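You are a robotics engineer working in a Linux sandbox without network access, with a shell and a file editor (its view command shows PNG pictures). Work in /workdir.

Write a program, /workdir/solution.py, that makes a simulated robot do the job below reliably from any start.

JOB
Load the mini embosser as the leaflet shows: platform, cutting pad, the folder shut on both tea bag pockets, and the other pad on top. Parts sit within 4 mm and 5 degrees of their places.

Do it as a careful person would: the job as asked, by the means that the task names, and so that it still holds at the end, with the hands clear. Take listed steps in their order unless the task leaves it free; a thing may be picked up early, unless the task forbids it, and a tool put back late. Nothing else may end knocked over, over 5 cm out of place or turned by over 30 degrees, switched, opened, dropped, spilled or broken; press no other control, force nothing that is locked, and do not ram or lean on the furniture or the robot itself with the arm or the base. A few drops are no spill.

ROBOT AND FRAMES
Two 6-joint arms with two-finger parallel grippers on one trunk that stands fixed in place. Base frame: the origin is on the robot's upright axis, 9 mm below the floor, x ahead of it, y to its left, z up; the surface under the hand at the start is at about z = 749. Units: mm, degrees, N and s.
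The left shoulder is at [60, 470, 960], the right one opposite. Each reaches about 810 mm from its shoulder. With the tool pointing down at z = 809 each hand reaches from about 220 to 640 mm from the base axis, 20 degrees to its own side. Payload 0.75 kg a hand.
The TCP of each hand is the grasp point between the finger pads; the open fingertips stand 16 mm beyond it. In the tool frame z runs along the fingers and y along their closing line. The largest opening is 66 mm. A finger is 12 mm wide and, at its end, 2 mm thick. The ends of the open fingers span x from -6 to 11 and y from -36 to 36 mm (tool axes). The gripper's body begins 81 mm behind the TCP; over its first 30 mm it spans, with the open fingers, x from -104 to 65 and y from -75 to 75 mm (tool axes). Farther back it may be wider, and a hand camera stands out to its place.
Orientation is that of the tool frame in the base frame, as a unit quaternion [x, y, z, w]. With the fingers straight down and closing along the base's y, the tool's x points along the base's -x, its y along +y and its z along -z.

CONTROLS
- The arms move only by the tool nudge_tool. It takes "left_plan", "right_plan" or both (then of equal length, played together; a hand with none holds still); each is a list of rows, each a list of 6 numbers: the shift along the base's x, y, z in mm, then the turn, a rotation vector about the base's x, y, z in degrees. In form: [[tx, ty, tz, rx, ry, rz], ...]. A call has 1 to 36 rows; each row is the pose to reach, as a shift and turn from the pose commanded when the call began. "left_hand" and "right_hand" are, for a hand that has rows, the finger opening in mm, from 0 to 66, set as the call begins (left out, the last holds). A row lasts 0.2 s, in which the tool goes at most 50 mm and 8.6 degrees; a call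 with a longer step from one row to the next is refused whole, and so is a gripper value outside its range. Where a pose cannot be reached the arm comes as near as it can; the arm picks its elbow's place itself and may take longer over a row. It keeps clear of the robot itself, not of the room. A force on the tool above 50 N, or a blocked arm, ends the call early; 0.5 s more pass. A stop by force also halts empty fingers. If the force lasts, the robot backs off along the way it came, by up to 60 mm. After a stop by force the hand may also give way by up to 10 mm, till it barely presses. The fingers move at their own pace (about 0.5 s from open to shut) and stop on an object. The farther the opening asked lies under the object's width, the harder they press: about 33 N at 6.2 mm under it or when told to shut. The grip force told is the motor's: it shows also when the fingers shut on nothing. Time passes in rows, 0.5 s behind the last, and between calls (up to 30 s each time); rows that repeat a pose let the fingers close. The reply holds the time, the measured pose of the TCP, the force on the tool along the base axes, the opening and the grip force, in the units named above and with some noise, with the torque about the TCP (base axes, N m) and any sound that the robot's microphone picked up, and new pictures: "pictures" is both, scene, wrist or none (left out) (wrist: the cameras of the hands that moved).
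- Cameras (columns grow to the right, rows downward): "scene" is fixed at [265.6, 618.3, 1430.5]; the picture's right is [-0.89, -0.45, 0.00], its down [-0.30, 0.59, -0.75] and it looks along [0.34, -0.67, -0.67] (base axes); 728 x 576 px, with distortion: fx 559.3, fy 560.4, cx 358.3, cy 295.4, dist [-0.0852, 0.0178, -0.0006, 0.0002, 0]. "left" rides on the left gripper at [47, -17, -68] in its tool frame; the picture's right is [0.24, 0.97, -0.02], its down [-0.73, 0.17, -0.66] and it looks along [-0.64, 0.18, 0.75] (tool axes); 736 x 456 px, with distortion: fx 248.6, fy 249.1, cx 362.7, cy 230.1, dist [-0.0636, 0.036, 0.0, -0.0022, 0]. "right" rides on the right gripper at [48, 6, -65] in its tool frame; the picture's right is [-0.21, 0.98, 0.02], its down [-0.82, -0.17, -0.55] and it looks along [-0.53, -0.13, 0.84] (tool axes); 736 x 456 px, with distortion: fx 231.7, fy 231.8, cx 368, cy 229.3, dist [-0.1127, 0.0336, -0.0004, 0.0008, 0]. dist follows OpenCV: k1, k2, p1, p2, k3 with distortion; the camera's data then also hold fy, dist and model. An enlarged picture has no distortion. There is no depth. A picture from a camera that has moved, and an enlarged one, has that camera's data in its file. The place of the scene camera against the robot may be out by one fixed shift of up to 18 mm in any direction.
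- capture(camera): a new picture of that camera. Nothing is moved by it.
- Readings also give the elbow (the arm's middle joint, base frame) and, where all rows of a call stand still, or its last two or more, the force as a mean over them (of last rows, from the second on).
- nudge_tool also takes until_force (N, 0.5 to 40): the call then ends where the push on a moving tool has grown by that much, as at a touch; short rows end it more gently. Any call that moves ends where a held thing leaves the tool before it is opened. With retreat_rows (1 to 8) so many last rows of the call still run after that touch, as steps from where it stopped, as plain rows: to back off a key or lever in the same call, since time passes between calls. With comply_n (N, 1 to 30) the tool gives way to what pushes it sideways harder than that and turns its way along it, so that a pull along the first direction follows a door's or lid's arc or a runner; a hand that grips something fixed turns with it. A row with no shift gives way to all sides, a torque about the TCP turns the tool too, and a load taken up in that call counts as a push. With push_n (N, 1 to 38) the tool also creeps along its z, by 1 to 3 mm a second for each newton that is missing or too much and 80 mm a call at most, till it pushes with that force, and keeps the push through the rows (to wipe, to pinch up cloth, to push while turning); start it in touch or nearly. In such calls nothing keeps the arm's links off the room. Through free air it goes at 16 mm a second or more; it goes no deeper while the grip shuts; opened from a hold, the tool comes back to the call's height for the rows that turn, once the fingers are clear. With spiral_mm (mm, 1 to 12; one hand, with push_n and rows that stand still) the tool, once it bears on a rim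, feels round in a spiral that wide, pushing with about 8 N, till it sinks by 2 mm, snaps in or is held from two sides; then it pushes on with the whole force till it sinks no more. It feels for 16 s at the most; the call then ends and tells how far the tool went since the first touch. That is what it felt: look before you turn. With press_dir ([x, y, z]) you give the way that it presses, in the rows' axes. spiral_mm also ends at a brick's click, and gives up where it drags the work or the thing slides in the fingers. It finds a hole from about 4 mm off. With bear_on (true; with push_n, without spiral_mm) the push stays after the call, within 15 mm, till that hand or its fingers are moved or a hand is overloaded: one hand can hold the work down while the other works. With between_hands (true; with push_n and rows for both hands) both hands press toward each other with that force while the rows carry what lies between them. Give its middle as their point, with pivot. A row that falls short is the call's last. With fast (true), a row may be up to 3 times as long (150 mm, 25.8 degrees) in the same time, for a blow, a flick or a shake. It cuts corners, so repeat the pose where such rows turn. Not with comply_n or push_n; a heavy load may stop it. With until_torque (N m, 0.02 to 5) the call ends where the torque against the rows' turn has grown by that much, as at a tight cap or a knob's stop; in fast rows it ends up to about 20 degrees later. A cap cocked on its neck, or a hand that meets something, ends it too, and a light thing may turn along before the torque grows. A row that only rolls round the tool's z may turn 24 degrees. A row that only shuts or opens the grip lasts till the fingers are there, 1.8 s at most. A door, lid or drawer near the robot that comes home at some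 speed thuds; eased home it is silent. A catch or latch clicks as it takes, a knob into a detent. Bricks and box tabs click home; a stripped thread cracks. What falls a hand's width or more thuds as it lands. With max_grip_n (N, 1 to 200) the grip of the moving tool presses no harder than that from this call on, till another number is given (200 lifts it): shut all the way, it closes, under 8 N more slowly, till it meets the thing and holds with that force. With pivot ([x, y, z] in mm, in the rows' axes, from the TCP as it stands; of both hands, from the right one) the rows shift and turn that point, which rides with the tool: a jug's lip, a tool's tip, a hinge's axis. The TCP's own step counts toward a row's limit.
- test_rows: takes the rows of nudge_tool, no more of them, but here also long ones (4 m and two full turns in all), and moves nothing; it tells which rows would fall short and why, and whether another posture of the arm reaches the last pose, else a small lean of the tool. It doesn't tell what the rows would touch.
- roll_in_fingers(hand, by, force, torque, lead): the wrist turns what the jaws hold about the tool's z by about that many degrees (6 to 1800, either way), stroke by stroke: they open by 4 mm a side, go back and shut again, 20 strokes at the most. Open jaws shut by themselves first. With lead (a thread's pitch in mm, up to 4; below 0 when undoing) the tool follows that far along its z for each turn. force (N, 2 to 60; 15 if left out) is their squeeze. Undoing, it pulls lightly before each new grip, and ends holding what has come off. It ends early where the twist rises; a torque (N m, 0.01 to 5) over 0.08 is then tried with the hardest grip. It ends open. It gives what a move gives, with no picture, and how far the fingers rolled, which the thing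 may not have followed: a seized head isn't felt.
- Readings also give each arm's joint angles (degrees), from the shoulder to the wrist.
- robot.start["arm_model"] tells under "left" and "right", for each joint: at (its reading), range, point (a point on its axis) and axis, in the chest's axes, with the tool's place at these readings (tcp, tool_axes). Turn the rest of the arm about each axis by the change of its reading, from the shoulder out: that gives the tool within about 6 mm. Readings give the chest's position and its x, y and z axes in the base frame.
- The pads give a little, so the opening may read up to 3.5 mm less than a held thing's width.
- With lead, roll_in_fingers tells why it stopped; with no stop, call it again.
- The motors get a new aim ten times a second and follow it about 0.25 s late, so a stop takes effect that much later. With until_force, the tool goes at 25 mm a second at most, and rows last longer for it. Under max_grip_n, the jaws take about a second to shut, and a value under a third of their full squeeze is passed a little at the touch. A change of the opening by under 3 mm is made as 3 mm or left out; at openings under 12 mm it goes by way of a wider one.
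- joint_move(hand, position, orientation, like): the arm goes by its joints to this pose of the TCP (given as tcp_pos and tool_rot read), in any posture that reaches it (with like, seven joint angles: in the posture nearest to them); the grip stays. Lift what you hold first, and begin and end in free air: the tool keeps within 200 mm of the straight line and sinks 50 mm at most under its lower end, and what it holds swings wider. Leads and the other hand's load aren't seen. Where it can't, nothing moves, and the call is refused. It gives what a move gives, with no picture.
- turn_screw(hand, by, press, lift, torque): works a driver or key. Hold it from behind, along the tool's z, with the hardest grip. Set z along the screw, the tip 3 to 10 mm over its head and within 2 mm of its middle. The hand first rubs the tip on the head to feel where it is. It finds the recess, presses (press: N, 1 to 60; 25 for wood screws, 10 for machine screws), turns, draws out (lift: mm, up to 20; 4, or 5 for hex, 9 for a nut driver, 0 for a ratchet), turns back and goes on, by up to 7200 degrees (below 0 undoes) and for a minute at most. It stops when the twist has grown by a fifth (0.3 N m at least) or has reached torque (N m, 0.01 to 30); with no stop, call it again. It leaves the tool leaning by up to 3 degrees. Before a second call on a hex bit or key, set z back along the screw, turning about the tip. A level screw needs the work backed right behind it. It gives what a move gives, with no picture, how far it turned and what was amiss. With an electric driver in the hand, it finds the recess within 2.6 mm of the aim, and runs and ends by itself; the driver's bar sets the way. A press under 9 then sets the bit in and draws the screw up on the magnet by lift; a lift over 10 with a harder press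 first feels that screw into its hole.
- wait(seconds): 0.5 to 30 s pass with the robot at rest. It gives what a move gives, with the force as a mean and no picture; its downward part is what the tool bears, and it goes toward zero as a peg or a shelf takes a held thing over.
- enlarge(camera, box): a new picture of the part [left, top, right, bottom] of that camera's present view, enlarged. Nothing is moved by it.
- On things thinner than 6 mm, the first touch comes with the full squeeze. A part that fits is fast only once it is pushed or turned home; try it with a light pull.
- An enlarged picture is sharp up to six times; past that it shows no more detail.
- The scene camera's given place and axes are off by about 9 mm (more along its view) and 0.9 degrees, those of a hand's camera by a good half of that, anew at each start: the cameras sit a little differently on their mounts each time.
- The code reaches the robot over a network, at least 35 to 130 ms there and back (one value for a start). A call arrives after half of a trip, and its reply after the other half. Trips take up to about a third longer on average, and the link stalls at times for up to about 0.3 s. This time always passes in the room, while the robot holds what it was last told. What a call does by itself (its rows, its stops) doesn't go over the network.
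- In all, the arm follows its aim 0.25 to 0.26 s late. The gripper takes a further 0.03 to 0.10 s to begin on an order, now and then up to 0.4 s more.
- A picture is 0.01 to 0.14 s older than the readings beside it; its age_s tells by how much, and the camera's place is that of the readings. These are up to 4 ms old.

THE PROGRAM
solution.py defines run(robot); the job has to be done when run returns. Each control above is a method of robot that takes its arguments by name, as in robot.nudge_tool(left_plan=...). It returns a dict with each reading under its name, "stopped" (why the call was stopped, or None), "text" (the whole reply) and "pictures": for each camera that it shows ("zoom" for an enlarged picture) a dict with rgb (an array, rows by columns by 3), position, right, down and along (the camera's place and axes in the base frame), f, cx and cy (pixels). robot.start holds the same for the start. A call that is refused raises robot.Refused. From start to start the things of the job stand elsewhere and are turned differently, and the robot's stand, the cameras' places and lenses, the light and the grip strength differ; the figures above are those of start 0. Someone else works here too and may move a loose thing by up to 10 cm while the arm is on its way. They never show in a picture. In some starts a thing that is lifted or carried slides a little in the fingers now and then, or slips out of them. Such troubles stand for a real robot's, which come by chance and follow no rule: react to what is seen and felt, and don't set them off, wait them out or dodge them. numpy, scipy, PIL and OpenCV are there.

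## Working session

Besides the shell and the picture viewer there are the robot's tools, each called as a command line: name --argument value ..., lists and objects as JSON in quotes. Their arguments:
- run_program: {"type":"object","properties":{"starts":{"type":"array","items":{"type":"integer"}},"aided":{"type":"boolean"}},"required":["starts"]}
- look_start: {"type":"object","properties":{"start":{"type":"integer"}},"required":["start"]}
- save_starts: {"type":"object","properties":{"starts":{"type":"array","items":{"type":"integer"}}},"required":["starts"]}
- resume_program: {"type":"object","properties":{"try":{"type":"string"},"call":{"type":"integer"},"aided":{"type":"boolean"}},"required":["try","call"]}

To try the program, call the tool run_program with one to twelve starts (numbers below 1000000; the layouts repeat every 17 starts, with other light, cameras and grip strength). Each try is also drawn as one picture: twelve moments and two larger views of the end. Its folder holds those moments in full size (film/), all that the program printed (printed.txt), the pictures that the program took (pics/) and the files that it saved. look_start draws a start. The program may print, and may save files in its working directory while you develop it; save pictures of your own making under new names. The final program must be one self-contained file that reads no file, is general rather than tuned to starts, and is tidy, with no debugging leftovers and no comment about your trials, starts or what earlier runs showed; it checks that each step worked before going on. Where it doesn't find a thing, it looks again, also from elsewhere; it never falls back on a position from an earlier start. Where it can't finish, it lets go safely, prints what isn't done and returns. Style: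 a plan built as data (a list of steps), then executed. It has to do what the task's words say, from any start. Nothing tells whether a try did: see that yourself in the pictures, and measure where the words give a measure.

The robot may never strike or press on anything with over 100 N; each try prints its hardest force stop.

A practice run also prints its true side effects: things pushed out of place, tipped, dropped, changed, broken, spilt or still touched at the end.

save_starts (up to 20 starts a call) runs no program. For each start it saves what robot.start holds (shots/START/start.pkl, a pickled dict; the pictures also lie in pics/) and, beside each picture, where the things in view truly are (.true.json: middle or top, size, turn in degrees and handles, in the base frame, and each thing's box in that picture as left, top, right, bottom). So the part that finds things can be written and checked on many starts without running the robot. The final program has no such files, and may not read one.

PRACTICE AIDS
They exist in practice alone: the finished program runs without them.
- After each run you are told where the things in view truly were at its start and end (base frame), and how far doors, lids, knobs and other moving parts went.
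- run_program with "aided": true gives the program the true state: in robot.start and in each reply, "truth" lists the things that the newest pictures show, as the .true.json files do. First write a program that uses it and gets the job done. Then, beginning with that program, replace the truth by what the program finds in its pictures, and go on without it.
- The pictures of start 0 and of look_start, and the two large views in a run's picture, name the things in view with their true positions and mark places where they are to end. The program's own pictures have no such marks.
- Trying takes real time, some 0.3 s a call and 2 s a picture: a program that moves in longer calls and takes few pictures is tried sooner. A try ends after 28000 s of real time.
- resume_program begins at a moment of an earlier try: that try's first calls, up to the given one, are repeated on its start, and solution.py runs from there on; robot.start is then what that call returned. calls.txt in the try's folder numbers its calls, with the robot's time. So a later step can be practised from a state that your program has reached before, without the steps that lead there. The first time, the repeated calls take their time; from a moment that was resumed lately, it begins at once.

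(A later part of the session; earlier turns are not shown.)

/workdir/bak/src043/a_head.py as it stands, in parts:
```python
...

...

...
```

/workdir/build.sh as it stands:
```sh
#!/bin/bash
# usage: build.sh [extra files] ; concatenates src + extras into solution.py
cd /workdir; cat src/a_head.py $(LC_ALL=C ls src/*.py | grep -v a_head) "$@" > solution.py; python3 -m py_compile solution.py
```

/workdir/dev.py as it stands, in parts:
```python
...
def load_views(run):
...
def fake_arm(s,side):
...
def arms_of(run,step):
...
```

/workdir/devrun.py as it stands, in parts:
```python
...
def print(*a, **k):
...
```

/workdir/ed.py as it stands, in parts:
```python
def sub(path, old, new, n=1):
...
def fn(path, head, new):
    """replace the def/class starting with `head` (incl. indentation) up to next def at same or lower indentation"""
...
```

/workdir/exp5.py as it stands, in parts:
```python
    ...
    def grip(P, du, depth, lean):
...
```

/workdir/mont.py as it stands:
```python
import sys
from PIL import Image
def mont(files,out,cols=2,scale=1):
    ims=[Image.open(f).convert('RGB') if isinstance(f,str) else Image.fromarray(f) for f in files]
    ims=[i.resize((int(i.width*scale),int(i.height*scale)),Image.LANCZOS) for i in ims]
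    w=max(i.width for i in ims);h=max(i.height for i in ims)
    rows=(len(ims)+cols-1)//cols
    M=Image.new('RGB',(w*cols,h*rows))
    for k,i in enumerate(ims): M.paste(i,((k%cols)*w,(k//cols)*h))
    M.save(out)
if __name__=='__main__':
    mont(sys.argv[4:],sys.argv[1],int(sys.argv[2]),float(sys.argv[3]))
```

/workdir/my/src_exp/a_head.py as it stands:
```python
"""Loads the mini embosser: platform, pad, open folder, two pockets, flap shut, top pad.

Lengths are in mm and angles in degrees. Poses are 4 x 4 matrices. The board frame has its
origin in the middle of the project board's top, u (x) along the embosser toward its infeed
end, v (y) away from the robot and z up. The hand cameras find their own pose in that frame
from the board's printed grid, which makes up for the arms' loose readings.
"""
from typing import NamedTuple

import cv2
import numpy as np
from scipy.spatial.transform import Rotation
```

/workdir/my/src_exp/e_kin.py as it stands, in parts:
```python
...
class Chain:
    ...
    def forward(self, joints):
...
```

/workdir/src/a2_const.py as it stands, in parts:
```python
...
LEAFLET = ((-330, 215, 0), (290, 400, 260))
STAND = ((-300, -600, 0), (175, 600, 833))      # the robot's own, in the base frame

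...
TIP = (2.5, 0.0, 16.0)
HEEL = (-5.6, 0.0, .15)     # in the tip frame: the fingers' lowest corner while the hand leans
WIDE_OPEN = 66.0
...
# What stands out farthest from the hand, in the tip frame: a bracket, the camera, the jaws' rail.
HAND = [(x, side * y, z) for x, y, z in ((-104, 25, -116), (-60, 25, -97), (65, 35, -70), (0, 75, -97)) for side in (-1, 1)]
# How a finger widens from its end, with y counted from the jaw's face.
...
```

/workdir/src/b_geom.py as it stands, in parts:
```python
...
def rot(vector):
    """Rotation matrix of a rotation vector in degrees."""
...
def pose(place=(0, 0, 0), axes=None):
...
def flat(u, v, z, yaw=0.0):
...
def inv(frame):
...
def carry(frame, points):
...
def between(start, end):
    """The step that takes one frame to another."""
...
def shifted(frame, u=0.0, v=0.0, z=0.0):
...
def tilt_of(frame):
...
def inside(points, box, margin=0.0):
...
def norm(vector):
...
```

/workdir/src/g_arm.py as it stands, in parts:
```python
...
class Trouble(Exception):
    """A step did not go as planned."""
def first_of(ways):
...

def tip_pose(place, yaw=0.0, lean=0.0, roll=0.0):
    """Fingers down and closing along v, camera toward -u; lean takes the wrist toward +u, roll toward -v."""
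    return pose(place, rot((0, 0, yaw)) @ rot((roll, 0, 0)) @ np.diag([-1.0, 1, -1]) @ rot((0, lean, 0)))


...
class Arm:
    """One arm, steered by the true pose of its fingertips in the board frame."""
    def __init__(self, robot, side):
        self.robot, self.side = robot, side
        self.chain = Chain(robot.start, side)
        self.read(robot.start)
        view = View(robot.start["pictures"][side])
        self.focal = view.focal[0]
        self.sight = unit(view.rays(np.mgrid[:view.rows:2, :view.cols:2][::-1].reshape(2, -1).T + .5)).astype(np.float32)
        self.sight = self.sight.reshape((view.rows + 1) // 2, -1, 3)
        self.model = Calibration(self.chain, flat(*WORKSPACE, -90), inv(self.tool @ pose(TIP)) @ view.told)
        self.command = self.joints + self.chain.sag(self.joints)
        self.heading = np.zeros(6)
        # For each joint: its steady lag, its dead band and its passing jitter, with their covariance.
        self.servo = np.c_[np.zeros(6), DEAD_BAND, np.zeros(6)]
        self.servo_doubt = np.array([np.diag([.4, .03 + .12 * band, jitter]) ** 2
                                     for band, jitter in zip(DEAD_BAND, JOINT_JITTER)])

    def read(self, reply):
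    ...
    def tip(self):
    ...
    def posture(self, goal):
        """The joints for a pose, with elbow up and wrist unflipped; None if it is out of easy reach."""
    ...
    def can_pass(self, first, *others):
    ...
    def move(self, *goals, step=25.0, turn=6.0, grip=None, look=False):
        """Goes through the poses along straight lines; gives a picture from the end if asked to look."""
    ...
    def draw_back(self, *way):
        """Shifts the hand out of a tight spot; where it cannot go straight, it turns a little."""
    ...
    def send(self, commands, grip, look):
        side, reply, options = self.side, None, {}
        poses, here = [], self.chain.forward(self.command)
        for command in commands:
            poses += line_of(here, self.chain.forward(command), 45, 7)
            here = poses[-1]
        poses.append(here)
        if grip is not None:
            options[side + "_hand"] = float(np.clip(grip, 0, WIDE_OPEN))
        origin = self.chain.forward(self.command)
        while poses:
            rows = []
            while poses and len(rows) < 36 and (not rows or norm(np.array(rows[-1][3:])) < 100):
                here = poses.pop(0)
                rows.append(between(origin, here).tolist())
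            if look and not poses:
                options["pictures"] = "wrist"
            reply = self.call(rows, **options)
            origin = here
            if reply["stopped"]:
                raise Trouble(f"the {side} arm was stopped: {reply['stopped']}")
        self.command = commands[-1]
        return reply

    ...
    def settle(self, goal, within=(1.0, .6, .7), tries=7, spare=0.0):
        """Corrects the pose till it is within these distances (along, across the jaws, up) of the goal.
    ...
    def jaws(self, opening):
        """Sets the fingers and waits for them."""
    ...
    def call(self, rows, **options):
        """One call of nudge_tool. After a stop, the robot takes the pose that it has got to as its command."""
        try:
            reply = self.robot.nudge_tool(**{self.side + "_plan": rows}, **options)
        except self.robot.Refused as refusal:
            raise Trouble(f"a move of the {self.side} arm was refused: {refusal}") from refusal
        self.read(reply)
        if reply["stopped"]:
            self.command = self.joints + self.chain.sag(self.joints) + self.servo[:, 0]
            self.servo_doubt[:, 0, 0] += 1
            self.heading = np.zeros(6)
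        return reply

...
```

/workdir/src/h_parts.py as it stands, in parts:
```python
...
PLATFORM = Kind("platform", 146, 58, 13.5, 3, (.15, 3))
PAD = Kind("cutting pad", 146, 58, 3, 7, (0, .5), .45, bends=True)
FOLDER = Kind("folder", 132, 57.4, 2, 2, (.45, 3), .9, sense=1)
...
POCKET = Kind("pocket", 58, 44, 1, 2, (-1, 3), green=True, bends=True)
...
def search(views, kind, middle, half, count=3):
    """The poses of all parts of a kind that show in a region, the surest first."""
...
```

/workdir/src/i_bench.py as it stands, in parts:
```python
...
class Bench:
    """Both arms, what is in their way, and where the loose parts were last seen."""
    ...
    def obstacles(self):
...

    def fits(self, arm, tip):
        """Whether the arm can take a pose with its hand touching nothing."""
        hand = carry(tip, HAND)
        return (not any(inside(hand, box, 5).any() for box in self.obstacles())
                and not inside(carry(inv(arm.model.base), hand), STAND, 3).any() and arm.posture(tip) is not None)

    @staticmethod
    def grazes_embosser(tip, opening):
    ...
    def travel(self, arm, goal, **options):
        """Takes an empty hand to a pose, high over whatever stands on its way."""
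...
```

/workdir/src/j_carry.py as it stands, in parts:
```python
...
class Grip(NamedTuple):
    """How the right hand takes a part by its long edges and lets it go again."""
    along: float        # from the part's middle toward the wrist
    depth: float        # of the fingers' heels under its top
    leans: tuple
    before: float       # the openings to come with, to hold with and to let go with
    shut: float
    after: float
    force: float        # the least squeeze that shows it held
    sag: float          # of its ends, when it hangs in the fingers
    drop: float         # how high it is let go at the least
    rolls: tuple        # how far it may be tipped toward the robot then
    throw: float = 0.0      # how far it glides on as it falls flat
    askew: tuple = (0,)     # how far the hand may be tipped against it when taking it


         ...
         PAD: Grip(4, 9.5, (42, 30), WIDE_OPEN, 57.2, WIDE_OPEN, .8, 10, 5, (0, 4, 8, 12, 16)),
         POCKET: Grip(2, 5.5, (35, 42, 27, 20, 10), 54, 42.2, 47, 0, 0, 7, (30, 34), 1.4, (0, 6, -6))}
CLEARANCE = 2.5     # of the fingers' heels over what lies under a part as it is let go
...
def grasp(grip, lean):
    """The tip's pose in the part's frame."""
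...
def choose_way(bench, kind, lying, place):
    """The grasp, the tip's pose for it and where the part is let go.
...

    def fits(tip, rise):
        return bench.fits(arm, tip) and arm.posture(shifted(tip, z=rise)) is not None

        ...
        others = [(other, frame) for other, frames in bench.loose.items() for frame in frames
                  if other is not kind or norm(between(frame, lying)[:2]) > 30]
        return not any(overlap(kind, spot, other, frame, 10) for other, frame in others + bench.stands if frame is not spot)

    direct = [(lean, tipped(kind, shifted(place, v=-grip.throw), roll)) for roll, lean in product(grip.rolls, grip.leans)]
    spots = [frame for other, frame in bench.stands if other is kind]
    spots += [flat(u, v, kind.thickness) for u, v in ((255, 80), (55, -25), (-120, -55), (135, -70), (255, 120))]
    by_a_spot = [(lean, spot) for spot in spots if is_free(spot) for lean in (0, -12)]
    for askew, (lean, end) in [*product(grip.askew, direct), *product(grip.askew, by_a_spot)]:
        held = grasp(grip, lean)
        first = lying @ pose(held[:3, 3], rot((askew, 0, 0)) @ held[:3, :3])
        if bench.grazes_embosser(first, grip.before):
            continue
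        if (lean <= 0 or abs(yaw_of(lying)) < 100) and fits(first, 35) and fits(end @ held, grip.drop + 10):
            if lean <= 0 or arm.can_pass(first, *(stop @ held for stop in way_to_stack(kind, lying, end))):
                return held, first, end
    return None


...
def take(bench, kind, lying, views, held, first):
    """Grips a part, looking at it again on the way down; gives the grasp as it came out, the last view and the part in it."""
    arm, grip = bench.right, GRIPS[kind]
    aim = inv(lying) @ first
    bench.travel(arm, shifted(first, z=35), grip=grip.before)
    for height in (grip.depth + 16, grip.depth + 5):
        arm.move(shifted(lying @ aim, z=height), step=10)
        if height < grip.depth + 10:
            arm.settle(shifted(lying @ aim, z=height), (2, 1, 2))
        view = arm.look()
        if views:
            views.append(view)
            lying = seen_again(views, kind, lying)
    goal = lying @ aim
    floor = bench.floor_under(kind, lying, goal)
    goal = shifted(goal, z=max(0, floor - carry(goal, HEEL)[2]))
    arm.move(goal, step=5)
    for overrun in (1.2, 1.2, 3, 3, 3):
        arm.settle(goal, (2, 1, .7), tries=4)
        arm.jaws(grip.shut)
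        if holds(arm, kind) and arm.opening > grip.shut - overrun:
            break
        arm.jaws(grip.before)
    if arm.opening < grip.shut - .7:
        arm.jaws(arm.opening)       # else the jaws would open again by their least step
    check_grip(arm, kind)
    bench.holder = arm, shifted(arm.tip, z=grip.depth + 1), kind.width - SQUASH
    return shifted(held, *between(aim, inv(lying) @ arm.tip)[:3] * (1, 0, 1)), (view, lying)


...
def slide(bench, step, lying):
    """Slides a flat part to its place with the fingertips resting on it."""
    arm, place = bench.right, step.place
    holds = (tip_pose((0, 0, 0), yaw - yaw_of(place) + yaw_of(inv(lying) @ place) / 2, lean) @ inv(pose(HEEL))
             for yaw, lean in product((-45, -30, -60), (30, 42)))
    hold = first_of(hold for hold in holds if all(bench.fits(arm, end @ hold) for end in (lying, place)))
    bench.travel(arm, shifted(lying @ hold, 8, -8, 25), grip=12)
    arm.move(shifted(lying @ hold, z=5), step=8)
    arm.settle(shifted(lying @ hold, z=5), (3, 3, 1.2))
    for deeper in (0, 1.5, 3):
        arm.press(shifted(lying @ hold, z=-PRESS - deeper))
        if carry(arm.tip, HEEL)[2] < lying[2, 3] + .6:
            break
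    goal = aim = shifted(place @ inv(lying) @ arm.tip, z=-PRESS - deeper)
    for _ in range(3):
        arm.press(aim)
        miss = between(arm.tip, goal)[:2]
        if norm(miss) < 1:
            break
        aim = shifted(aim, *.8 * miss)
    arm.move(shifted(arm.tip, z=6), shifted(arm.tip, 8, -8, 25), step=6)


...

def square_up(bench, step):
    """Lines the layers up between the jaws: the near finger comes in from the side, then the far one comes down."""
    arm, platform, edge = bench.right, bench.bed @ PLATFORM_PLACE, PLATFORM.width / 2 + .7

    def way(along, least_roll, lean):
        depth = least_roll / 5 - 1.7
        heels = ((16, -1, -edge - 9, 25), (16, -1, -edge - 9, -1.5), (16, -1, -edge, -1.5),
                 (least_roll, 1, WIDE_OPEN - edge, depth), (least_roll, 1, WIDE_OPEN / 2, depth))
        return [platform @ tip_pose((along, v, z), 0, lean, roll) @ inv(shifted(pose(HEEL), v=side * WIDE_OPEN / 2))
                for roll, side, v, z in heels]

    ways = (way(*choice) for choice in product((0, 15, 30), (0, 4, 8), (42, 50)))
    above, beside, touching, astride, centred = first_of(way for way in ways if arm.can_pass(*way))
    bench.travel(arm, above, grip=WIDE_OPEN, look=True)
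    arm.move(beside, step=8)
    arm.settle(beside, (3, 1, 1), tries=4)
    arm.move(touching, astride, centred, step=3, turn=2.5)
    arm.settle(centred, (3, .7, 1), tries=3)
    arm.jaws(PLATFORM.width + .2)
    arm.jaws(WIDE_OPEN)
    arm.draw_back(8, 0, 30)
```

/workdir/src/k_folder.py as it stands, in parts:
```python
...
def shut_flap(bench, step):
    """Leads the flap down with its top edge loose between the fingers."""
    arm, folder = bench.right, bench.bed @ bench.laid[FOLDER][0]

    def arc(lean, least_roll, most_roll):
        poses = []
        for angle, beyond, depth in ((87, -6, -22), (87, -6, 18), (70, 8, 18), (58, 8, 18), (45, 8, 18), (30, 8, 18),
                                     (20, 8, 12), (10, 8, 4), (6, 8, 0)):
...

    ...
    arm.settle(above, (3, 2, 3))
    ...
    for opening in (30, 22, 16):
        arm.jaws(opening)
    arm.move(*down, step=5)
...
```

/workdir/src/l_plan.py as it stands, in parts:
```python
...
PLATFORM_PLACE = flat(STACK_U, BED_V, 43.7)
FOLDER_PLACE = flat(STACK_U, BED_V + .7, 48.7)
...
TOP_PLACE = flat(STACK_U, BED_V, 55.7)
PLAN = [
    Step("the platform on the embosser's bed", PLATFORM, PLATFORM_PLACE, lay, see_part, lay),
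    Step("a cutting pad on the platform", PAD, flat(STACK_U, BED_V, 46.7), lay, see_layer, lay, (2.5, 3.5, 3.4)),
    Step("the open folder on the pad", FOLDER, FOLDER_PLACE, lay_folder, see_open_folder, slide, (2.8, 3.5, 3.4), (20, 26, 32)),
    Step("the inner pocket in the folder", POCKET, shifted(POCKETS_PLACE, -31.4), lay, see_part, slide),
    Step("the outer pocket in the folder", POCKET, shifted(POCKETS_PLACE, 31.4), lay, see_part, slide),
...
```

```bash
cd /workdir && cat > t.py <<'E'
from dev import *
for run,cs in (('048_start22',range(101,116)),('044_start16',range(224,238))):
    V,d=load_views(run);L,R=arms_of(run,2)
    for c,n,r in d['replies']:
        if c in cs and 'right_opening' in r:
            R.read(r);H=carry(R.tool@pose(TIP),HAND);H2=carry(inv(R.model.base)@R.tip,HAND)
            dist=lambda H:norm(H-H.clip(*STAND)).round()
            print(c,R.tip[:3,3].round(),'told',dist(H),'true',dist(H2).min(),H[dist(H).argmin()].round(),[l[-30:-14] for l in r['text'].split('\n') if 'out of' in l])
E
python3 t.py | sed 's/  */ /g; s/\. / /g'
cat > x3.py <<'E'

def run(robot):
    def go(*row, n=1):
        r = robot.nudge_tool(right_plan=[[x * (i + 1) / n for x in row] for i in range(n)] + [list(row)])
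        print(r['right_tcp_pos'], r['stopped'], [l[50:] for l in r['text'].split('\n') if 'out of' in l])
    go(0, 0, 0, 0, 0, 0)
    go(400, 0, 0, 0, 0, 0, n=16)
    go(-200, 0, 0, 0, 0, 0, n=8)
    go(-200, 0, 0, 0, 0, 0, n=8)
    print(robot.test_rows(right_plan=[[-200, 0, -200, 0, 0, 0]]))
    print(robot.test_rows(right_plan=[[20, 0, 0, 0, 0, 0]]))
E
./build.sh x3.py
```

```text
102 [ -63 -110 23.] told [ 36 85 46 95 71 134 13 155.] true 9.0 [184 -85 842.] []
103 [ -63 -110 23.] told [ 36 85 46 95 71 134 13 155.] true 9.0 [184 -85 842.] ['ort by 9.0 mm an']
104 [ -63 -110 23.] told [ 36 84 46 95 71 134 13 155.] true 9.0 [184 -84 842.] ['ort by 3.0 mm an']
105 [ -63 -110 23.] told [ 36 84 46 95 71 134 13 155.] true 9.0 [184 -84 842.] []
106 [ -63 -110 23.] told [ 36 84 46 95 71 134 13 155.] true 9.0 [184 -84 842.] []
107 [ -63 -110 23.] told [ 36 84 46 95 71 134 13 155.] true 9.0 [184 -84 842.] []
108 [ -63 -110 23.] told [ 36 84 46 95 71 134 13 155.] true 9.0 [184 -84 842.] []
109 [ -63 -110 23.] told [ 36 84 46 95 71 134 13 155.] true 9.0 [184 -84 842.] []
111 [ -68 -109 12.] told [ 38 87 48 97 66 132 9 156.] true 7.0 [184 -81 830.] []
112 [ -62 -109 8.] told [ 38 86 48 96 65 132 9 156.] true 7.0 [184 -86 828.] []
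113 [ -62 -109 8.] told [ 38 86 47 96 65 132 9 156.] true 7.0 [184 -86 828.] ['ort by 4.0 mm an']
114 [ -62 -109 8.] told [ 38 86 47 96 65 132 9 156.] true 7.0 [184 -86 828.] []
115 [ -60 -109 8.] told [ 37 86 47 96 65 132 9 156.] true 7.0 [184 -87 827.] []
224 [ -98 -106 73.] told [ 42 37 58 69 160 186 102 143.] true 37.0 [190 -84 867.] []
225 [ -99 -106 43.] told [ 8 35 37 70 128 172 61 147.] true 7.0 [175 -64 841.] []
226 [-105 -106 27.] told [ 2 37 35 71 122 169 50 146.] true 4.0 [177 -59 827.] ['ort by 3.0 mm an']
227 [-104 -106 25.] told [ 2 38 36 71 122 169 50 146.] true 4.0 [177 -59 827.] ['ort by 4.0 mm an']
228 [-104 -106 25.] told [ 2 38 36 71 122 169 50 146.] true 4.0 [177 -59 827.] ['ort by 5.0 mm an']
229 [-104 -106 25.] told [ 2 38 36 71 122 169 50 146.] true 4.0 [177 -59 827.] ['ort by 4.0 mm an']
230 [-104 -106 25.] told [ 2 38 36 71 122 169 50 146.] true 4.0 [177 -59 827.] ['ort by 4.0 mm an']
231 [-104 -106 25.] told [ 2 38 36 71 122 169 50 146.] true 4.0 [177 -59 827.] ['ort by 4.0 mm an']
232 [-104 -106 25.] told [ 2 38 36 71 122 169 50 146.] true 4.0 [177 -59 827.] ['ort by 3.0 mm an']
233 [-104 -104 22.] told [ 4 39 37 73 123 170 49 147.] true 6.0 [179 -60 824.] []
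234 [-104 -104 22.] told [ 4 39 37 73 123 170 49 147.] true 6.0 [179 -60 824.] ['ort by 5.0 mm an']
235 [-105 -104 23.] told [ 5 41 38 74 124 171 50 149.] true 7.0 [180 -59 825.] []
236 [-104 -102 23.] told [ 7 42 40 76 125 173 52 150.] true 9.0 [182 -60 825.] []
237 [-71 -89 37.] told [ 18 53 52 87 140 186 67 163.] true 20.0 [193 -93 833.] []
```

run_program --starts '[5]' --aided true

```text
start 5: the program ran to its end; ended at 8 s after 6 calls; force stops 0; side effects: none; picture: runs/052_start5/film.png
truly, at the start (base frame, mm): mini platform middle [443.0, -326.0, 750.0], turned -95.0 degrees; mini cutting pad middle [364.0, -317.0, 754.0], turned -93.0 degrees; mini embossing folder middle [259.0, 142.0, 756.0], turned -92.0 degrees; small tea bag pocket middle [260.0, -18.0, 753.0], turned -87.0 degrees; small tea bag pocket middle [257.0, -133.0, 753.0], turned -95.0 degrees; mini cutting pad middle [261.0, -314.0, 754.0], turned -91.0 degrees; mini crank middle [425.0, -7.0, 809.0], turned to -0.0 degrees (shut 0.0, open 360.0); mini folder flap middle [316.0, 140.0, 756.0], turned to 180.0 degrees (shut 0.0, open 180.0); mini embosser middle [445.0, -37.0, 792.0], turned -92.0 degrees; mini roller middle [445.0, -14.0, 762.0], turned to -0.0 degrees (shut 0.0, open 360.0); grey project board middle [368.0, -97.0, 743.0], turned -92.0 degrees; leaflet middle [664.0, -143.0, 863.0], turned -90.0 degrees
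truly, at the end (base frame, mm): mini platform middle [443.0, -326.0, 750.0], turned -95.0 degrees; mini cutting pad middle [364.0, -317.0, 754.0], turned -93.0 degrees; mini embossing folder middle [259.0, 142.0, 756.0], turned -92.0 degrees; small tea bag pocket middle [260.0, -18.0, 753.0], turned -87.0 degrees; small tea bag pocket middle [257.0, -133.0, 753.0], turned -95.0 degrees; mini cutting pad middle [261.0, -314.0, 754.0], turned -91.0 degrees; mini crank middle [425.0, -7.0, 809.0], turned to -0.0 degrees (shut 0.0, open 360.0); mini folder flap middle [316.0, 140.0, 756.0], turned to 180.0 degrees (shut 0.0, open 180.0); mini embosser middle [445.0, -37.0, 792.0], turned -92.0 degrees; grey project board middle [368.0, -97.0, 743.0], turned -92.0 degrees; leaflet middle [664.0, -143.0, 863.0], turned -90.0 degrees
truly, parts that move: mini crank turns from 0 (shut) to 360 (open) degrees: -0 at the start, -0 to -0 on the way, -0 at the end; mini folder flap turns from 0 (shut) to 180 (open) degrees: 180 at the start, 180 to 180 on the way, 180 at the end; mini roller turns from 0 (shut) to 360 (open) degrees: -0 at the start, -0 to -0 on the way, -0 at the end
 roller', 'centre': [445.0, -14.0, 762.0], 'moves': 'turns', 'axis': [-1.0, 0.03, 0.0], 'pivot': [445.0, -14.0, 762.0], 'now': -0.0, 'shut_open': [0.0, 360.0]}, {'name': 'grey project board', 'centre': [368.0, -97.0, 743.0], 'size': [660.0, 320.0, 24.0], 'yaw': -92.0, 'tilt': 0, 'foot_top_z': [731.0, 755.0]}, {'name': 'leaflet', 'centre': [664.0, -143.0, 863.0], 'size': [420.0, 193.0, 265.0], 'yaw': -90.0, 'tilt': 0, 'foot_top_z': [731.0, 996.0]}], 'pictures': {}}
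{'stopped': None, 'text': 'every row is in reach', 'every row is in reach': '', 'truth': [{'name': 'mini platform', 'centre': [443.0, -326.0, 750.0], 'size': [146.0, 58.0, 14.0], 'yaw': -95.0, 'tilt': 0, 'foot_top_z': [743.0, 756.0]}, {'name': 'mini cutting pad', 'centre': [364.0, -317.0, 754.0], 'size': [146.0, 58.0, 3.0], 'yaw': -93.0, 'tilt': 0, 'foot_top_z': [752.0, 757.0]}, {'name': 'mini embossing folder', 'centre': [259.0, 142.0, 756.0], 'size': [132.0, 56.0, 2.0], 'yaw': -92.0, 'tilt': 0, 'foot_top_z': [755.0, 757.0]}, {'name': 'small tea bag pocket', 'centre': [260.0, -18.0, 753.0], 'size': [58.0, 44.0, 1.0], 'yaw': -87.0, 'tilt': 0, 'foot_top_z': [753.0, 754.0]}, {'name': 'small tea bag pocket', 'centre': [257.0, -133.0, 753.0], 'size': [58.0, 44.0, 1.0], 'yaw': -95.0, 'tilt': 0, 'foot_top_z': [753.0, 754.0]}, {'name': 'mini cutting pad', 'centre': [261.0, -314.0, 754.0], 'size': [146.0, 58.0, 3.0], 'yaw': -91.0, 'tilt': 0, 'foot_top_z': [752.0, 757.0]}, {'name': 'mini crank', 'centre': [425.0, -7.0, 809.0], 'handles': [[367.0, 22.0, 809.0]], 'moves': 'turns', 'axis': [1.0, -0.03, 0.0], 'pivot': [445.0, -14.0, 809.0], 'now': -0.0, 'shut_open': [0.0, 360.0]}, {'name': 'mini folder flap', 'centre': [316.0, 140.0, 756.0], 'handles': [[344.0, 139.0, 756.0]], 'moves': 'turns', 'axis': [0.03, 1.0, 0.0], 'pivot': [288.0, 141.0, 758.0], 'now': 180.0, 'shut_open': [0.0, 180.0]}, {'name': 'mini embosser', 'centre': [445.0, -37.0, 792.0], 'size': [275.0, 101.0, 98.0], 'yaw': -92.0, 'tilt': 0, 'foot_top_z': [743.0, 841.0]}, {'name': 'mini roller', 'centre': [445.0, -14.0, 762.0], 'moves': 'turns', 'axis': [-1.0, 0.03, 0.0], 'pivot': [445.0, -14.0, 762.0], 'now': -0.0, 'shut_open': [0.0, 360.0]}, {'name': 'grey project board', 'centre': [368.0, -97.0, 743.0], 'size': [660.0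, 320.0, 24.0], 'yaw': -92.0, 'tilt': 0, 'foot_top_z': [731.0, 755.0]}, {'name': 'leaflet', 'centre': [664.0, -143.0, 863.0], 'size': [420.0, 193.0, 265.0], 'yaw': -90.0, 'tilt': 0, 'foot_top_z': [731.0, 996.0]}], 'pictures': {}}
```

```bash
cd /workdir && cut -c1-330 runs/052_start5/printed.txt
```

```text
[331.0, -256.1, 1098.2] None []
[513.5, -256.3, 1097.9] None ['arm can: row 8 (row 8: the arm is stretched; short by 17.0 mm and 0.0 degrees)']
[317.4, -255.9, 1092.7] None []
[116.8, -252.3, 1098.7] None []
{'stopped': None, 'text': 'every row is in reach', 'every row is in reach': '', 'truth': [{'name': 'mini platform', 'centre': [443.0, -326.0, 750.0], 'size': [146.0, 58.0, 14.0], 'yaw': -95.0, 'tilt': 0, 'foot_top_z': [743.0, 756.0]}, {'name': 'mini cutting pad', 'centre': [364.0, -317.0, 754.0], 'size': [146.0, 58.0, 3.0], 'yaw
{'stopped': None, 'text': 'every row is in reach', 'every row is in reach': '', 'truth': [{'name': 'mini platform', 'centre': [443.0, -326.0, 750.0], 'size': [146.0, 58.0, 14.0], 'yaw': -95.0, 'tilt': 0, 'foot_top_z': [743.0, 756.0]}, {'name': 'mini cutting pad', 'centre': [364.0, -317.0, 754.0], 'size': [146.0, 58.0, 3.0], 'yaw
```

```bash
cd /workdir && cat > x3.py <<'E'

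def run(robot):
    import re, pickle
    arm = Arm(robot, 'right'); out = []
    origin = arm.chain.forward(arm.command)
    for y, z in ((0, 760), (-130, 760), (-320, 760), (-30, 785)):
        for yaw, lean, roll in ((0, 35, 0), (0, 42, 0), (0, 20, 0), (0, 5, 0), (-25, 35, 0), (25, 35, 0), (0, 35, -6), (0, 35, 15), (-60, 30, 0), (90, 0, 0), (-90, 0, 0)):
            axes = (flat(0, 0, 0, -90) @ tip_pose((0, 0, 0), yaw, lean, roll))[:3, :3]
            xs = np.arange(330, 190, -4)
            r = robot.test_rows(right_plan=[between(origin, pose((x, y, z), axes)).tolist() for x in xs])
            m = re.search(r'rows? (\d+)', r['text']); 
            if not m: print(y, z, yaw, lean, roll, 'ok'); continue
            x = xs[int(m[1]) - 1]; H = carry(pose((x, y, z), axes) @ pose(TIP), HAND); d = norm(H - H.clip(*STAND))
            print(y, z, yaw, lean, roll, x, d.min().round(), d.argmin(), H[d.argmin()].round(), 'body' in r['text'][:150])
    print(r['text'][:300])
E
./build.sh x3.py
```

```text
(no output)
```

run_program --starts '[5]' --aided true

```text
start 5: the program ran to its end; ended at 2 s after 44 calls; force stops 0; side effects: none; picture: runs/053_start5/film.png
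truly, at the start (base frame, mm): mini platform middle [443.0, -326.0, 750.0], turned -95.0 degrees; mini cutting pad middle [364.0, -317.0, 754.0], turned -93.0 degrees; mini embossing folder middle [259.0, 142.0, 756.0], turned -92.0 degrees; small tea bag pocket middle [260.0, -18.0, 753.0], turned -87.0 degrees; small tea bag pocket middle [257.0, -133.0, 753.0], turned -95.0 degrees; mini cutting pad middle [261.0, -314.0, 754.0], turned -91.0 degrees; mini crank middle [425.0, -7.0, 809.0], turned to -0.0 degrees (shut 0.0, open 360.0); mini folder flap middle [316.0, 140.0, 756.0], turned to 180.0 degrees (shut 0.0, open 180.0); mini embosser middle [445.0, -37.0, 792.0], turned -92.0 degrees; mini roller middle [445.0, -14.0, 762.0], turned to -0.0 degrees (shut 0.0, open 360.0); grey project board middle [368.0, -97.0, 743.0], turned -92.0 degrees; leaflet middle [664.0, -143.0, 863.0], turned -90.0 degrees
truly, at the end (base frame, mm): mini platform middle [443.0, -326.0, 750.0], turned -95.0 degrees; mini cutting pad middle [364.0, -317.0, 754.0], turned -93.0 degrees; mini embossing folder middle [259.0, 142.0, 756.0], turned -92.0 degrees; small tea bag pocket middle [260.0, -18.0, 753.0], turned -87.0 degrees; small tea bag pocket middle [257.0, -133.0, 753.0], turned -95.0 degrees; mini cutting pad middle [261.0, -314.0, 754.0], turned -91.0 degrees; mini crank middle [425.0, -7.0, 809.0], turned to -0.0 degrees (shut 0.0, open 360.0); mini folder flap middle [316.0, 140.0, 756.0], turned to 180.0 degrees (shut 0.0, open 180.0); mini embosser middle [445.0, -37.0, 792.0], turned -92.0 degrees; mini roller middle [445.0, -14.0, 762.0], turned to -0.0 degrees (shut 0.0, open 360.0); grey project board middle [368.0, -97.0, 743.0], turned -92.0 degrees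; leaflet middle [664.0, -143.0, 863.0], turned -90.0 degrees
truly, parts that move: mini crank turns from 0 (shut) to 360 (open) degrees: -0 at the start, -0 to -0 on the way, -0 at the end; mini folder flap turns from 0 (shut) to 180 (open) degrees: 180 at the start, 180 to 180 on the way, 180 at the end; mini roller turns from 0 (shut) to 360 (open) degrees: -0 at the start, -0 to -0 on the way, -0 at the end
0 760 0 35 0 246 0.0 6 [171. -44. 828.] True
0 760 0 42 0 246 0.0 6 [171. -52. 822.] True
0 760 0 20 0 246 4.0 6 [171. -25. 837.] True
0 760 0 5 0 246 8.0 6 [171.  -5. 841.] True
0 760 -25 35 0 270 8.0 6 [183.  -9. 828.] False
0 760 25 35 0 226 2.0 6 [177. -72. 828.] True
0 760 0 35 -6 242 2.0 6 [174. -44. 835.] True
0 760 0 35 15 266 1.0 6 [176. -44. 806.] False
0 760 -60 30 0 330 23.0 0 [198. -47. 796.] False
0 760 90 0 0 234 0.0 4 [166. -35. 814.] True
0 760 -90 0 0 330 60.0 0 [228.  25. 860.] False
-130 760 0 35 0 246 0.0 6 [ 171. -174.  828.] True
-130 760 0 42 0 246 0.0 6 [ 171. -182.  822.] True
-130 760 0 20 0 246 4.0 6 [ 171. -155.  837.] True
-130 760 0 5 0 246 8.0 6 [ 171. -135.  841.] True
-130 760 -25 35 0 270 8.0 6 [ 183. -139.  828.] False
-130 760 25 35 0 226 2.0 6 [ 177. -202.  828.] True
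-130 760 0 35 -6 242 2.0 6 [ 174. -174.  835.] True
-130 760 0 35 15 266 1.0 6 [ 176. -174.  806.] False
-130 760 -60 30 0 330 23.0 0 [ 198. -177.  796.] False
-130 760 90 0 0 234 0.0 4 [ 166. -165.  814.] True
-130 760 -90 0 0 330 60.0 0 [ 228. -105.  860.] False
-320 760 0 35 0 246 0.0 6 [ 171. -364.  828.] True
-320 760 0 42 0 246 0.0 6 [ 171. -372.  822.] True
-320 760 0 20 0 246 4.0 6 [ 171. -345.  837.] True
-320 760 0 5 0 246 8.0 6 [ 171. -325.  841.] True
-320 760 -25 35 0 270 8.0 6 [ 183. -329.  828.] False
-320 760 25 35 0 226 2.0 6 [ 177. -392.  828.] True
-320 760 0 35 -6 242 2.0 6 [ 174. -364.  835.] True
-320 760 0 35 15 266 1.0 6 [ 176. -364.  806.] False
-320 760 -60 30 0 318 11.0 0 [ 186. -367.  796.] False
-320 760 90 0 0 234 0.0 4 [ 166. -355.  814.] True
-320 760 -90 0 0 330 60.0 0 [ 228. -295.  860.] False
-30 785 0 35 0 246 20.0 6 [171. -74. 853.] True
-30 785 0 42 0 246 14.0 6 [171. -82. 847.] True
-30 785 0 20 0 230 29.0 6 [155. -55. 862.] True
-30 785 0 5 0 230 23.0 4 [195.  33. 845.] True
-30 785 -25 35 0 262 5.0 0 [ 180. -147.  809.] True
-30 785 25 35 0 222 20.0 6 [ 173. -102.  853.] True
-30 785 0 35 -6 226 27.0 6 [158. -74. 860.] True
-30 785 0 35 15 262 0.0 6 [172. -74. 831.] True
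-30 785 -60 30 0 330 23.0 0 [198. -77. 821.] False
-30 785 90 0 0 198 6.0 4 [130. -65. 839.] True
-30 785 -90 0 0 330 75.0 0 [228.  -5. 885.] False
right hand would fall short: row 1, 2, 3, 4, 5, 6, 7, 8, 9, 10, 11, 12, 13, 14, 15, 16, 17, 18, 19, 20, 21, 22, 23, 24, 25, 26, 27, 28, 29, 30, 31, 32, 33, 34, 35 (row 1: joint 6 at its end (1 is at the shoulder); short by 126.0 mm and 57.0 degrees; no clear posture reaches the last pose from here;
```

```bash
cd /workdir && python3 - <<'E'
from ed import *
sub('a2_const','''HAND = [(x, side * y, z) for x, y, z in ((-104, 25, -116), (-60, 25, -97), (65, 35, -70), (0, 75, -97)) for side in (-1, 1)]''',
'''HAND = [(x, side * y, z) for side in (-1, 1)
        for x, y, z in ((-104, 25, -116), (-60, 25, -97), (65, 35, -70), *product((-25, 25), (75,), (-97, -113)))]''')
sub('a2_const','(175, 600, 833)','(173, 600, 840)')
sub('g_arm','''        self.heading = np.zeros(6)
        # For each''','''        self.heading = np.zeros(6)
        self.berth = 3.0        # that the hand gives the robot's stand
        # For each''')
sub('g_arm','''            if reply["stopped"]:
                raise Trouble(f"the {side} arm was stopped: {reply['stopped']}")''','''            if cut_short(reply):
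                raise Trouble(f"the {side} arm did not get there: {cut_short(reply)}")''')
sub('g_arm','''        if reply["stopped"]:
            self.command =''','''        if cut_short(reply):
            self.berth += 3 * (not reply["stopped"])
            self.command =''')
sub('g_arm','''"""One call of nudge_tool. After a stop, the robot''','''"""One call of nudge_tool. If it is cut short, the robot''')
sub('g_arm','''def tip_pose(''','''def cut_short(reply):
    """Why a move ended early, if it did."""
    return reply["stopped"] or ("out of reach" if "out of reach" in reply["text"] else None)


def tip_pose(''')
fn('i_bench','    def fits(','''
    def fits(self, arm, tip):
        """Whether the arm can take a pose with its hand touching nothing. The robot itself goes by its readings."""
        joints = None if any(inside(carry(tip, HAND), box, 5).any() for box in self.obstacles()) else arm.posture(tip)
        return joints is not None and not any(inside(carry(hand, HAND), STAND, margin).any() for hand, margin in (
            (inv(arm.model.base) @ tip, 0), (arm.chain.forward(joints) @ pose(TIP), arm.berth)))
''')
sub('j_carry','''    askew: tuple = (0,)     # how far the hand may be tipped against it when taking it
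''','''    askew: tuple = (0, -4, 4)       # how far the hand may be tipped against it when taking it
    aside: tuple = (0,)     # and how far off its middle, so that the closing jaws push it over
''')
sub('j_carry','1.4, (0, 6, -6))}','1.4, (0, 6, -6), (0, 4, 8))}')
sub('j_carry','''    for askew, (lean, end) in [*product(grip.askew, direct), *product(grip.askew, by_a_spot)]:
        held = grasp(grip, lean)
        first = lying @ pose(held[:3, 3], rot((askew, 0, 0)) @ held[:3, :3])
        if bench.grazes_embosser(first, grip.before):''','''    for askew, aside, (lean, end) in (way for ends in (direct, by_a_spot) for way in product(grip.askew, grip.aside, ends)):
        held = grasp(grip, lean)
        first = lying @ pose(held[:3, 3] + (0, aside, 0), rot((askew, 0, 0)) @ held[:3, :3])
        if bench.grazes_embosser(first, grip.before):''')
sub('j_carry','''    bench.travel(arm, shifted(first, z=35), grip=grip.before)''','''    opening = min(grip.before + 2 * abs(aim[1, 3]), WIDE_OPEN)
    bench.travel(arm, shifted(first, z=35), grip=opening)''')
sub('j_carry','''        arm.jaws(grip.before)''','''        arm.jaws(opening)''')
sub('j_carry','product((-45, -30, -60), (30, 42)))','product((-45, -30, -60, 0, 30, 55), (30, 42)))')
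fn('j_carry','def square_up(','''
def square_up(bench, step):
    """Lines the layers up between the jaws: the near finger comes in from the side, then the far one comes down."""
    arm, platform, edge = bench.right, bench.bed @ PLATFORM_PLACE, PLATFORM.width / 2 + .7

    def way(along, least_roll, lean):
        depth = least_roll / 5 - 1.7
        heels = ((16, -1, -edge - 9, 25), (16, -1, -edge - 9, -1.5), (16, -1, -edge, -1.5),
                 (least_roll, 1, WIDE_OPEN - edge, depth), (least_roll, 1, WIDE_OPEN / 2, depth))
        return [platform @ tip_pose((along, v, z), 0, lean, roll) @ inv(shifted(pose(HEEL), v=side * WIDE_OPEN / 2))
                for roll, side, v, z in heels]

    choice = first_of(choice for choice in product((0, 15, 30), (0, 4, 8), (42, 50)) if arm.can_pass(*way(*choice)))
    above, beside, touching, astride, centred = way(*choice)
    bench.travel(arm, above, grip=WIDE_OPEN, look=True)
    arm.move(beside, step=8)
    arm.settle(beside, (3, 1, 1), tries=4)
    arm.move(touching, astride, centred, step=3, turn=2.5)
    arm.settle(centred, (3, .7, 1), tries=3)
    arm.jaws(PLATFORM.width + .2 + choice[1] / 4)       # jaws that are rolled would pinch the stack
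    arm.jaws(WIDE_OPEN)
    arm.draw_back(8, -choice[1] / 2, 30)
''')
E
cat t_r2.py | head -30; cat > t_near.py <<'E'
from dev import *
for s in range(17):
    arm=fake_arm(s,'right'); b=Bench.__new__(Bench); b.right=arm; b.loose=defaultdict(list); b.laid=defaultdict(list); b.stands=[]; b.flap_up=False; out=[]
    b.laid[FOLDER]=[FOLDER_PLACE]
    t=time.time()
    for kind,ly,place in ((POCKET,flat(-75,-110,9.5,5),PLAN[3].place),(POCKET,flat(40,-110,9.5,-3),PLAN[4].place),(POCKET,flat(40,-125,9.5,-15),PLAN[4].place),(PAD,flat(220,-100,13,1),TOP_PLACE)):
        b.flap_up=kind is POCKET
        w=choose_way(b,kind,ly,place)
        out.append('None' if w is None else 'l%.0f a%.0f k%.0f r%.0f'%(180-tilt_of(w[0]),(inv(ly)@w[1])[1,3],between(w[0],inv(ly)@w[1])[3],tilt_of(w[2])))
    print(s,carry(arm.model.board,(40,-110,0)).round()[0],out,round(time.time()-t,1))
E
python3 t_near.py
```

```text
from dev import *
for s in range(17):
    R=fake_arm(s,'right')
    print(s,[(u,v,roll) for roll, v, u in product((-45, -35), (-100, -120, -140), (-60, -40)) if R.can_pass(shifted(flap_hold(flat(u, v, 80), roll), z=45), flap_hold(flat(u, v, 80), roll))][:1],end=' ')
L,R=arms_of('045_start10',2)
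print([(u,v,roll) for roll, v, u in product((-45, -35), (-100, -120, -140), (-60, -40)) if R.can_pass(shifted(flap_hold(flat(u, v, 80), roll), z=45), flap_hold(flat(u, v, 80), roll))][:2])
0 387.0 ['l35 a0 k-0 r30', 'l35 a0 k-0 r30', 'l35 a0 k-0 r30', 'l42 a0 k0 r0'] 0.1
1 284.0 ['l42 a-0 k-0 r30', 'l35 a0 k-0 r30', 'l10 a0 k-0 r30', 'l42 a0 k0 r0'] 0.1
2 367.0 ['l35 a0 k-0 r30', 'l35 a0 k-0 r30', 'l35 a0 k-0 r30', 'l42 a0 k0 r0'] 0.1
3 355.0 ['l35 a0 k-0 r30', 'l35 a0 k-0 r30', 'l35 a0 k-0 r30', 'l42 a0 k0 r0'] 0.1
4 354.0 ['l35 a0 k-0 r30', 'l35 a0 k-0 r30', 'l35 a0 k-0 r30', 'l42 a0 k0 r0'] 0.1
5 257.0 ['l42 a-0 k-0 r30', 'l35 a4 k-0 r30', 'l0 a0 k0 r0', 'l42 a0 k0 r0'] 0.5
6 323.0 ['l35 a0 k-0 r30', 'l35 a0 k-0 r30', 'l35 a0 k-0 r30', 'l42 a0 k0 r0'] 0.1
7 374.0 ['l35 a0 k-0 r30', 'l35 a0 k-0 r30', 'l35 a0 k-0 r30', 'l42 a0 k0 r0'] 0.1
8 386.0 ['l35 a0 k-0 r30', 'l35 a0 k-0 r30', 'l35 a0 k-0 r30', 'l42 a0 k0 r0'] 0.1
9 311.0 ['l42 a-0 k-0 r30', 'l35 a0 k-0 r30', 'l42 a0 k0 r30', 'l42 a0 k0 r0'] 0.1
10 399.0 ['l35 a0 k-0 r30', 'l35 a0 k-0 r30', 'l35 a0 k-0 r30', 'l42 a0 k0 r8'] 0.1
11 348.0 ['l35 a0 k-0 r30', 'l35 a0 k-0 r30', 'l35 a0 k-0 r30', 'l42 a0 k0 r0'] 0.1
12 378.0 ['l35 a0 k-0 r30', 'l35 a0 k-0 r30', 'l35 a0 k-0 r30', 'l42 a0 k0 r0'] 0.1
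13 383.0 ['l35 a0 k-0 r30', 'l35 a0 k-0 r30', 'l35 a0 k-0 r30', 'l42 a0 k0 r0'] 0.1
14 358.0 ['l42 a-0 k-0 r30', 'l35 a0 k-0 r30', 'l35 a0 k-0 r30', 'l42 a0 k0 r0'] 0.1
15 360.0 ['l35 a0 k-0 r30', 'l35 a0 k-0 r30', 'l35 a0 k-0 r30', 'l42 a0 k0 r0'] 0.1
16 301.0 ['l42 a-0 k-0 r30', 'l35 a0 k-0 r30', 'l35 a0 k-0 r30', 'l42 a0 k0 r0'] 0.1
```

```bash
cd /workdir && ./build.sh devlog.py devrun.py && mkdir -p bak && cp -r src bak/src053
```

```text
(no output)
```

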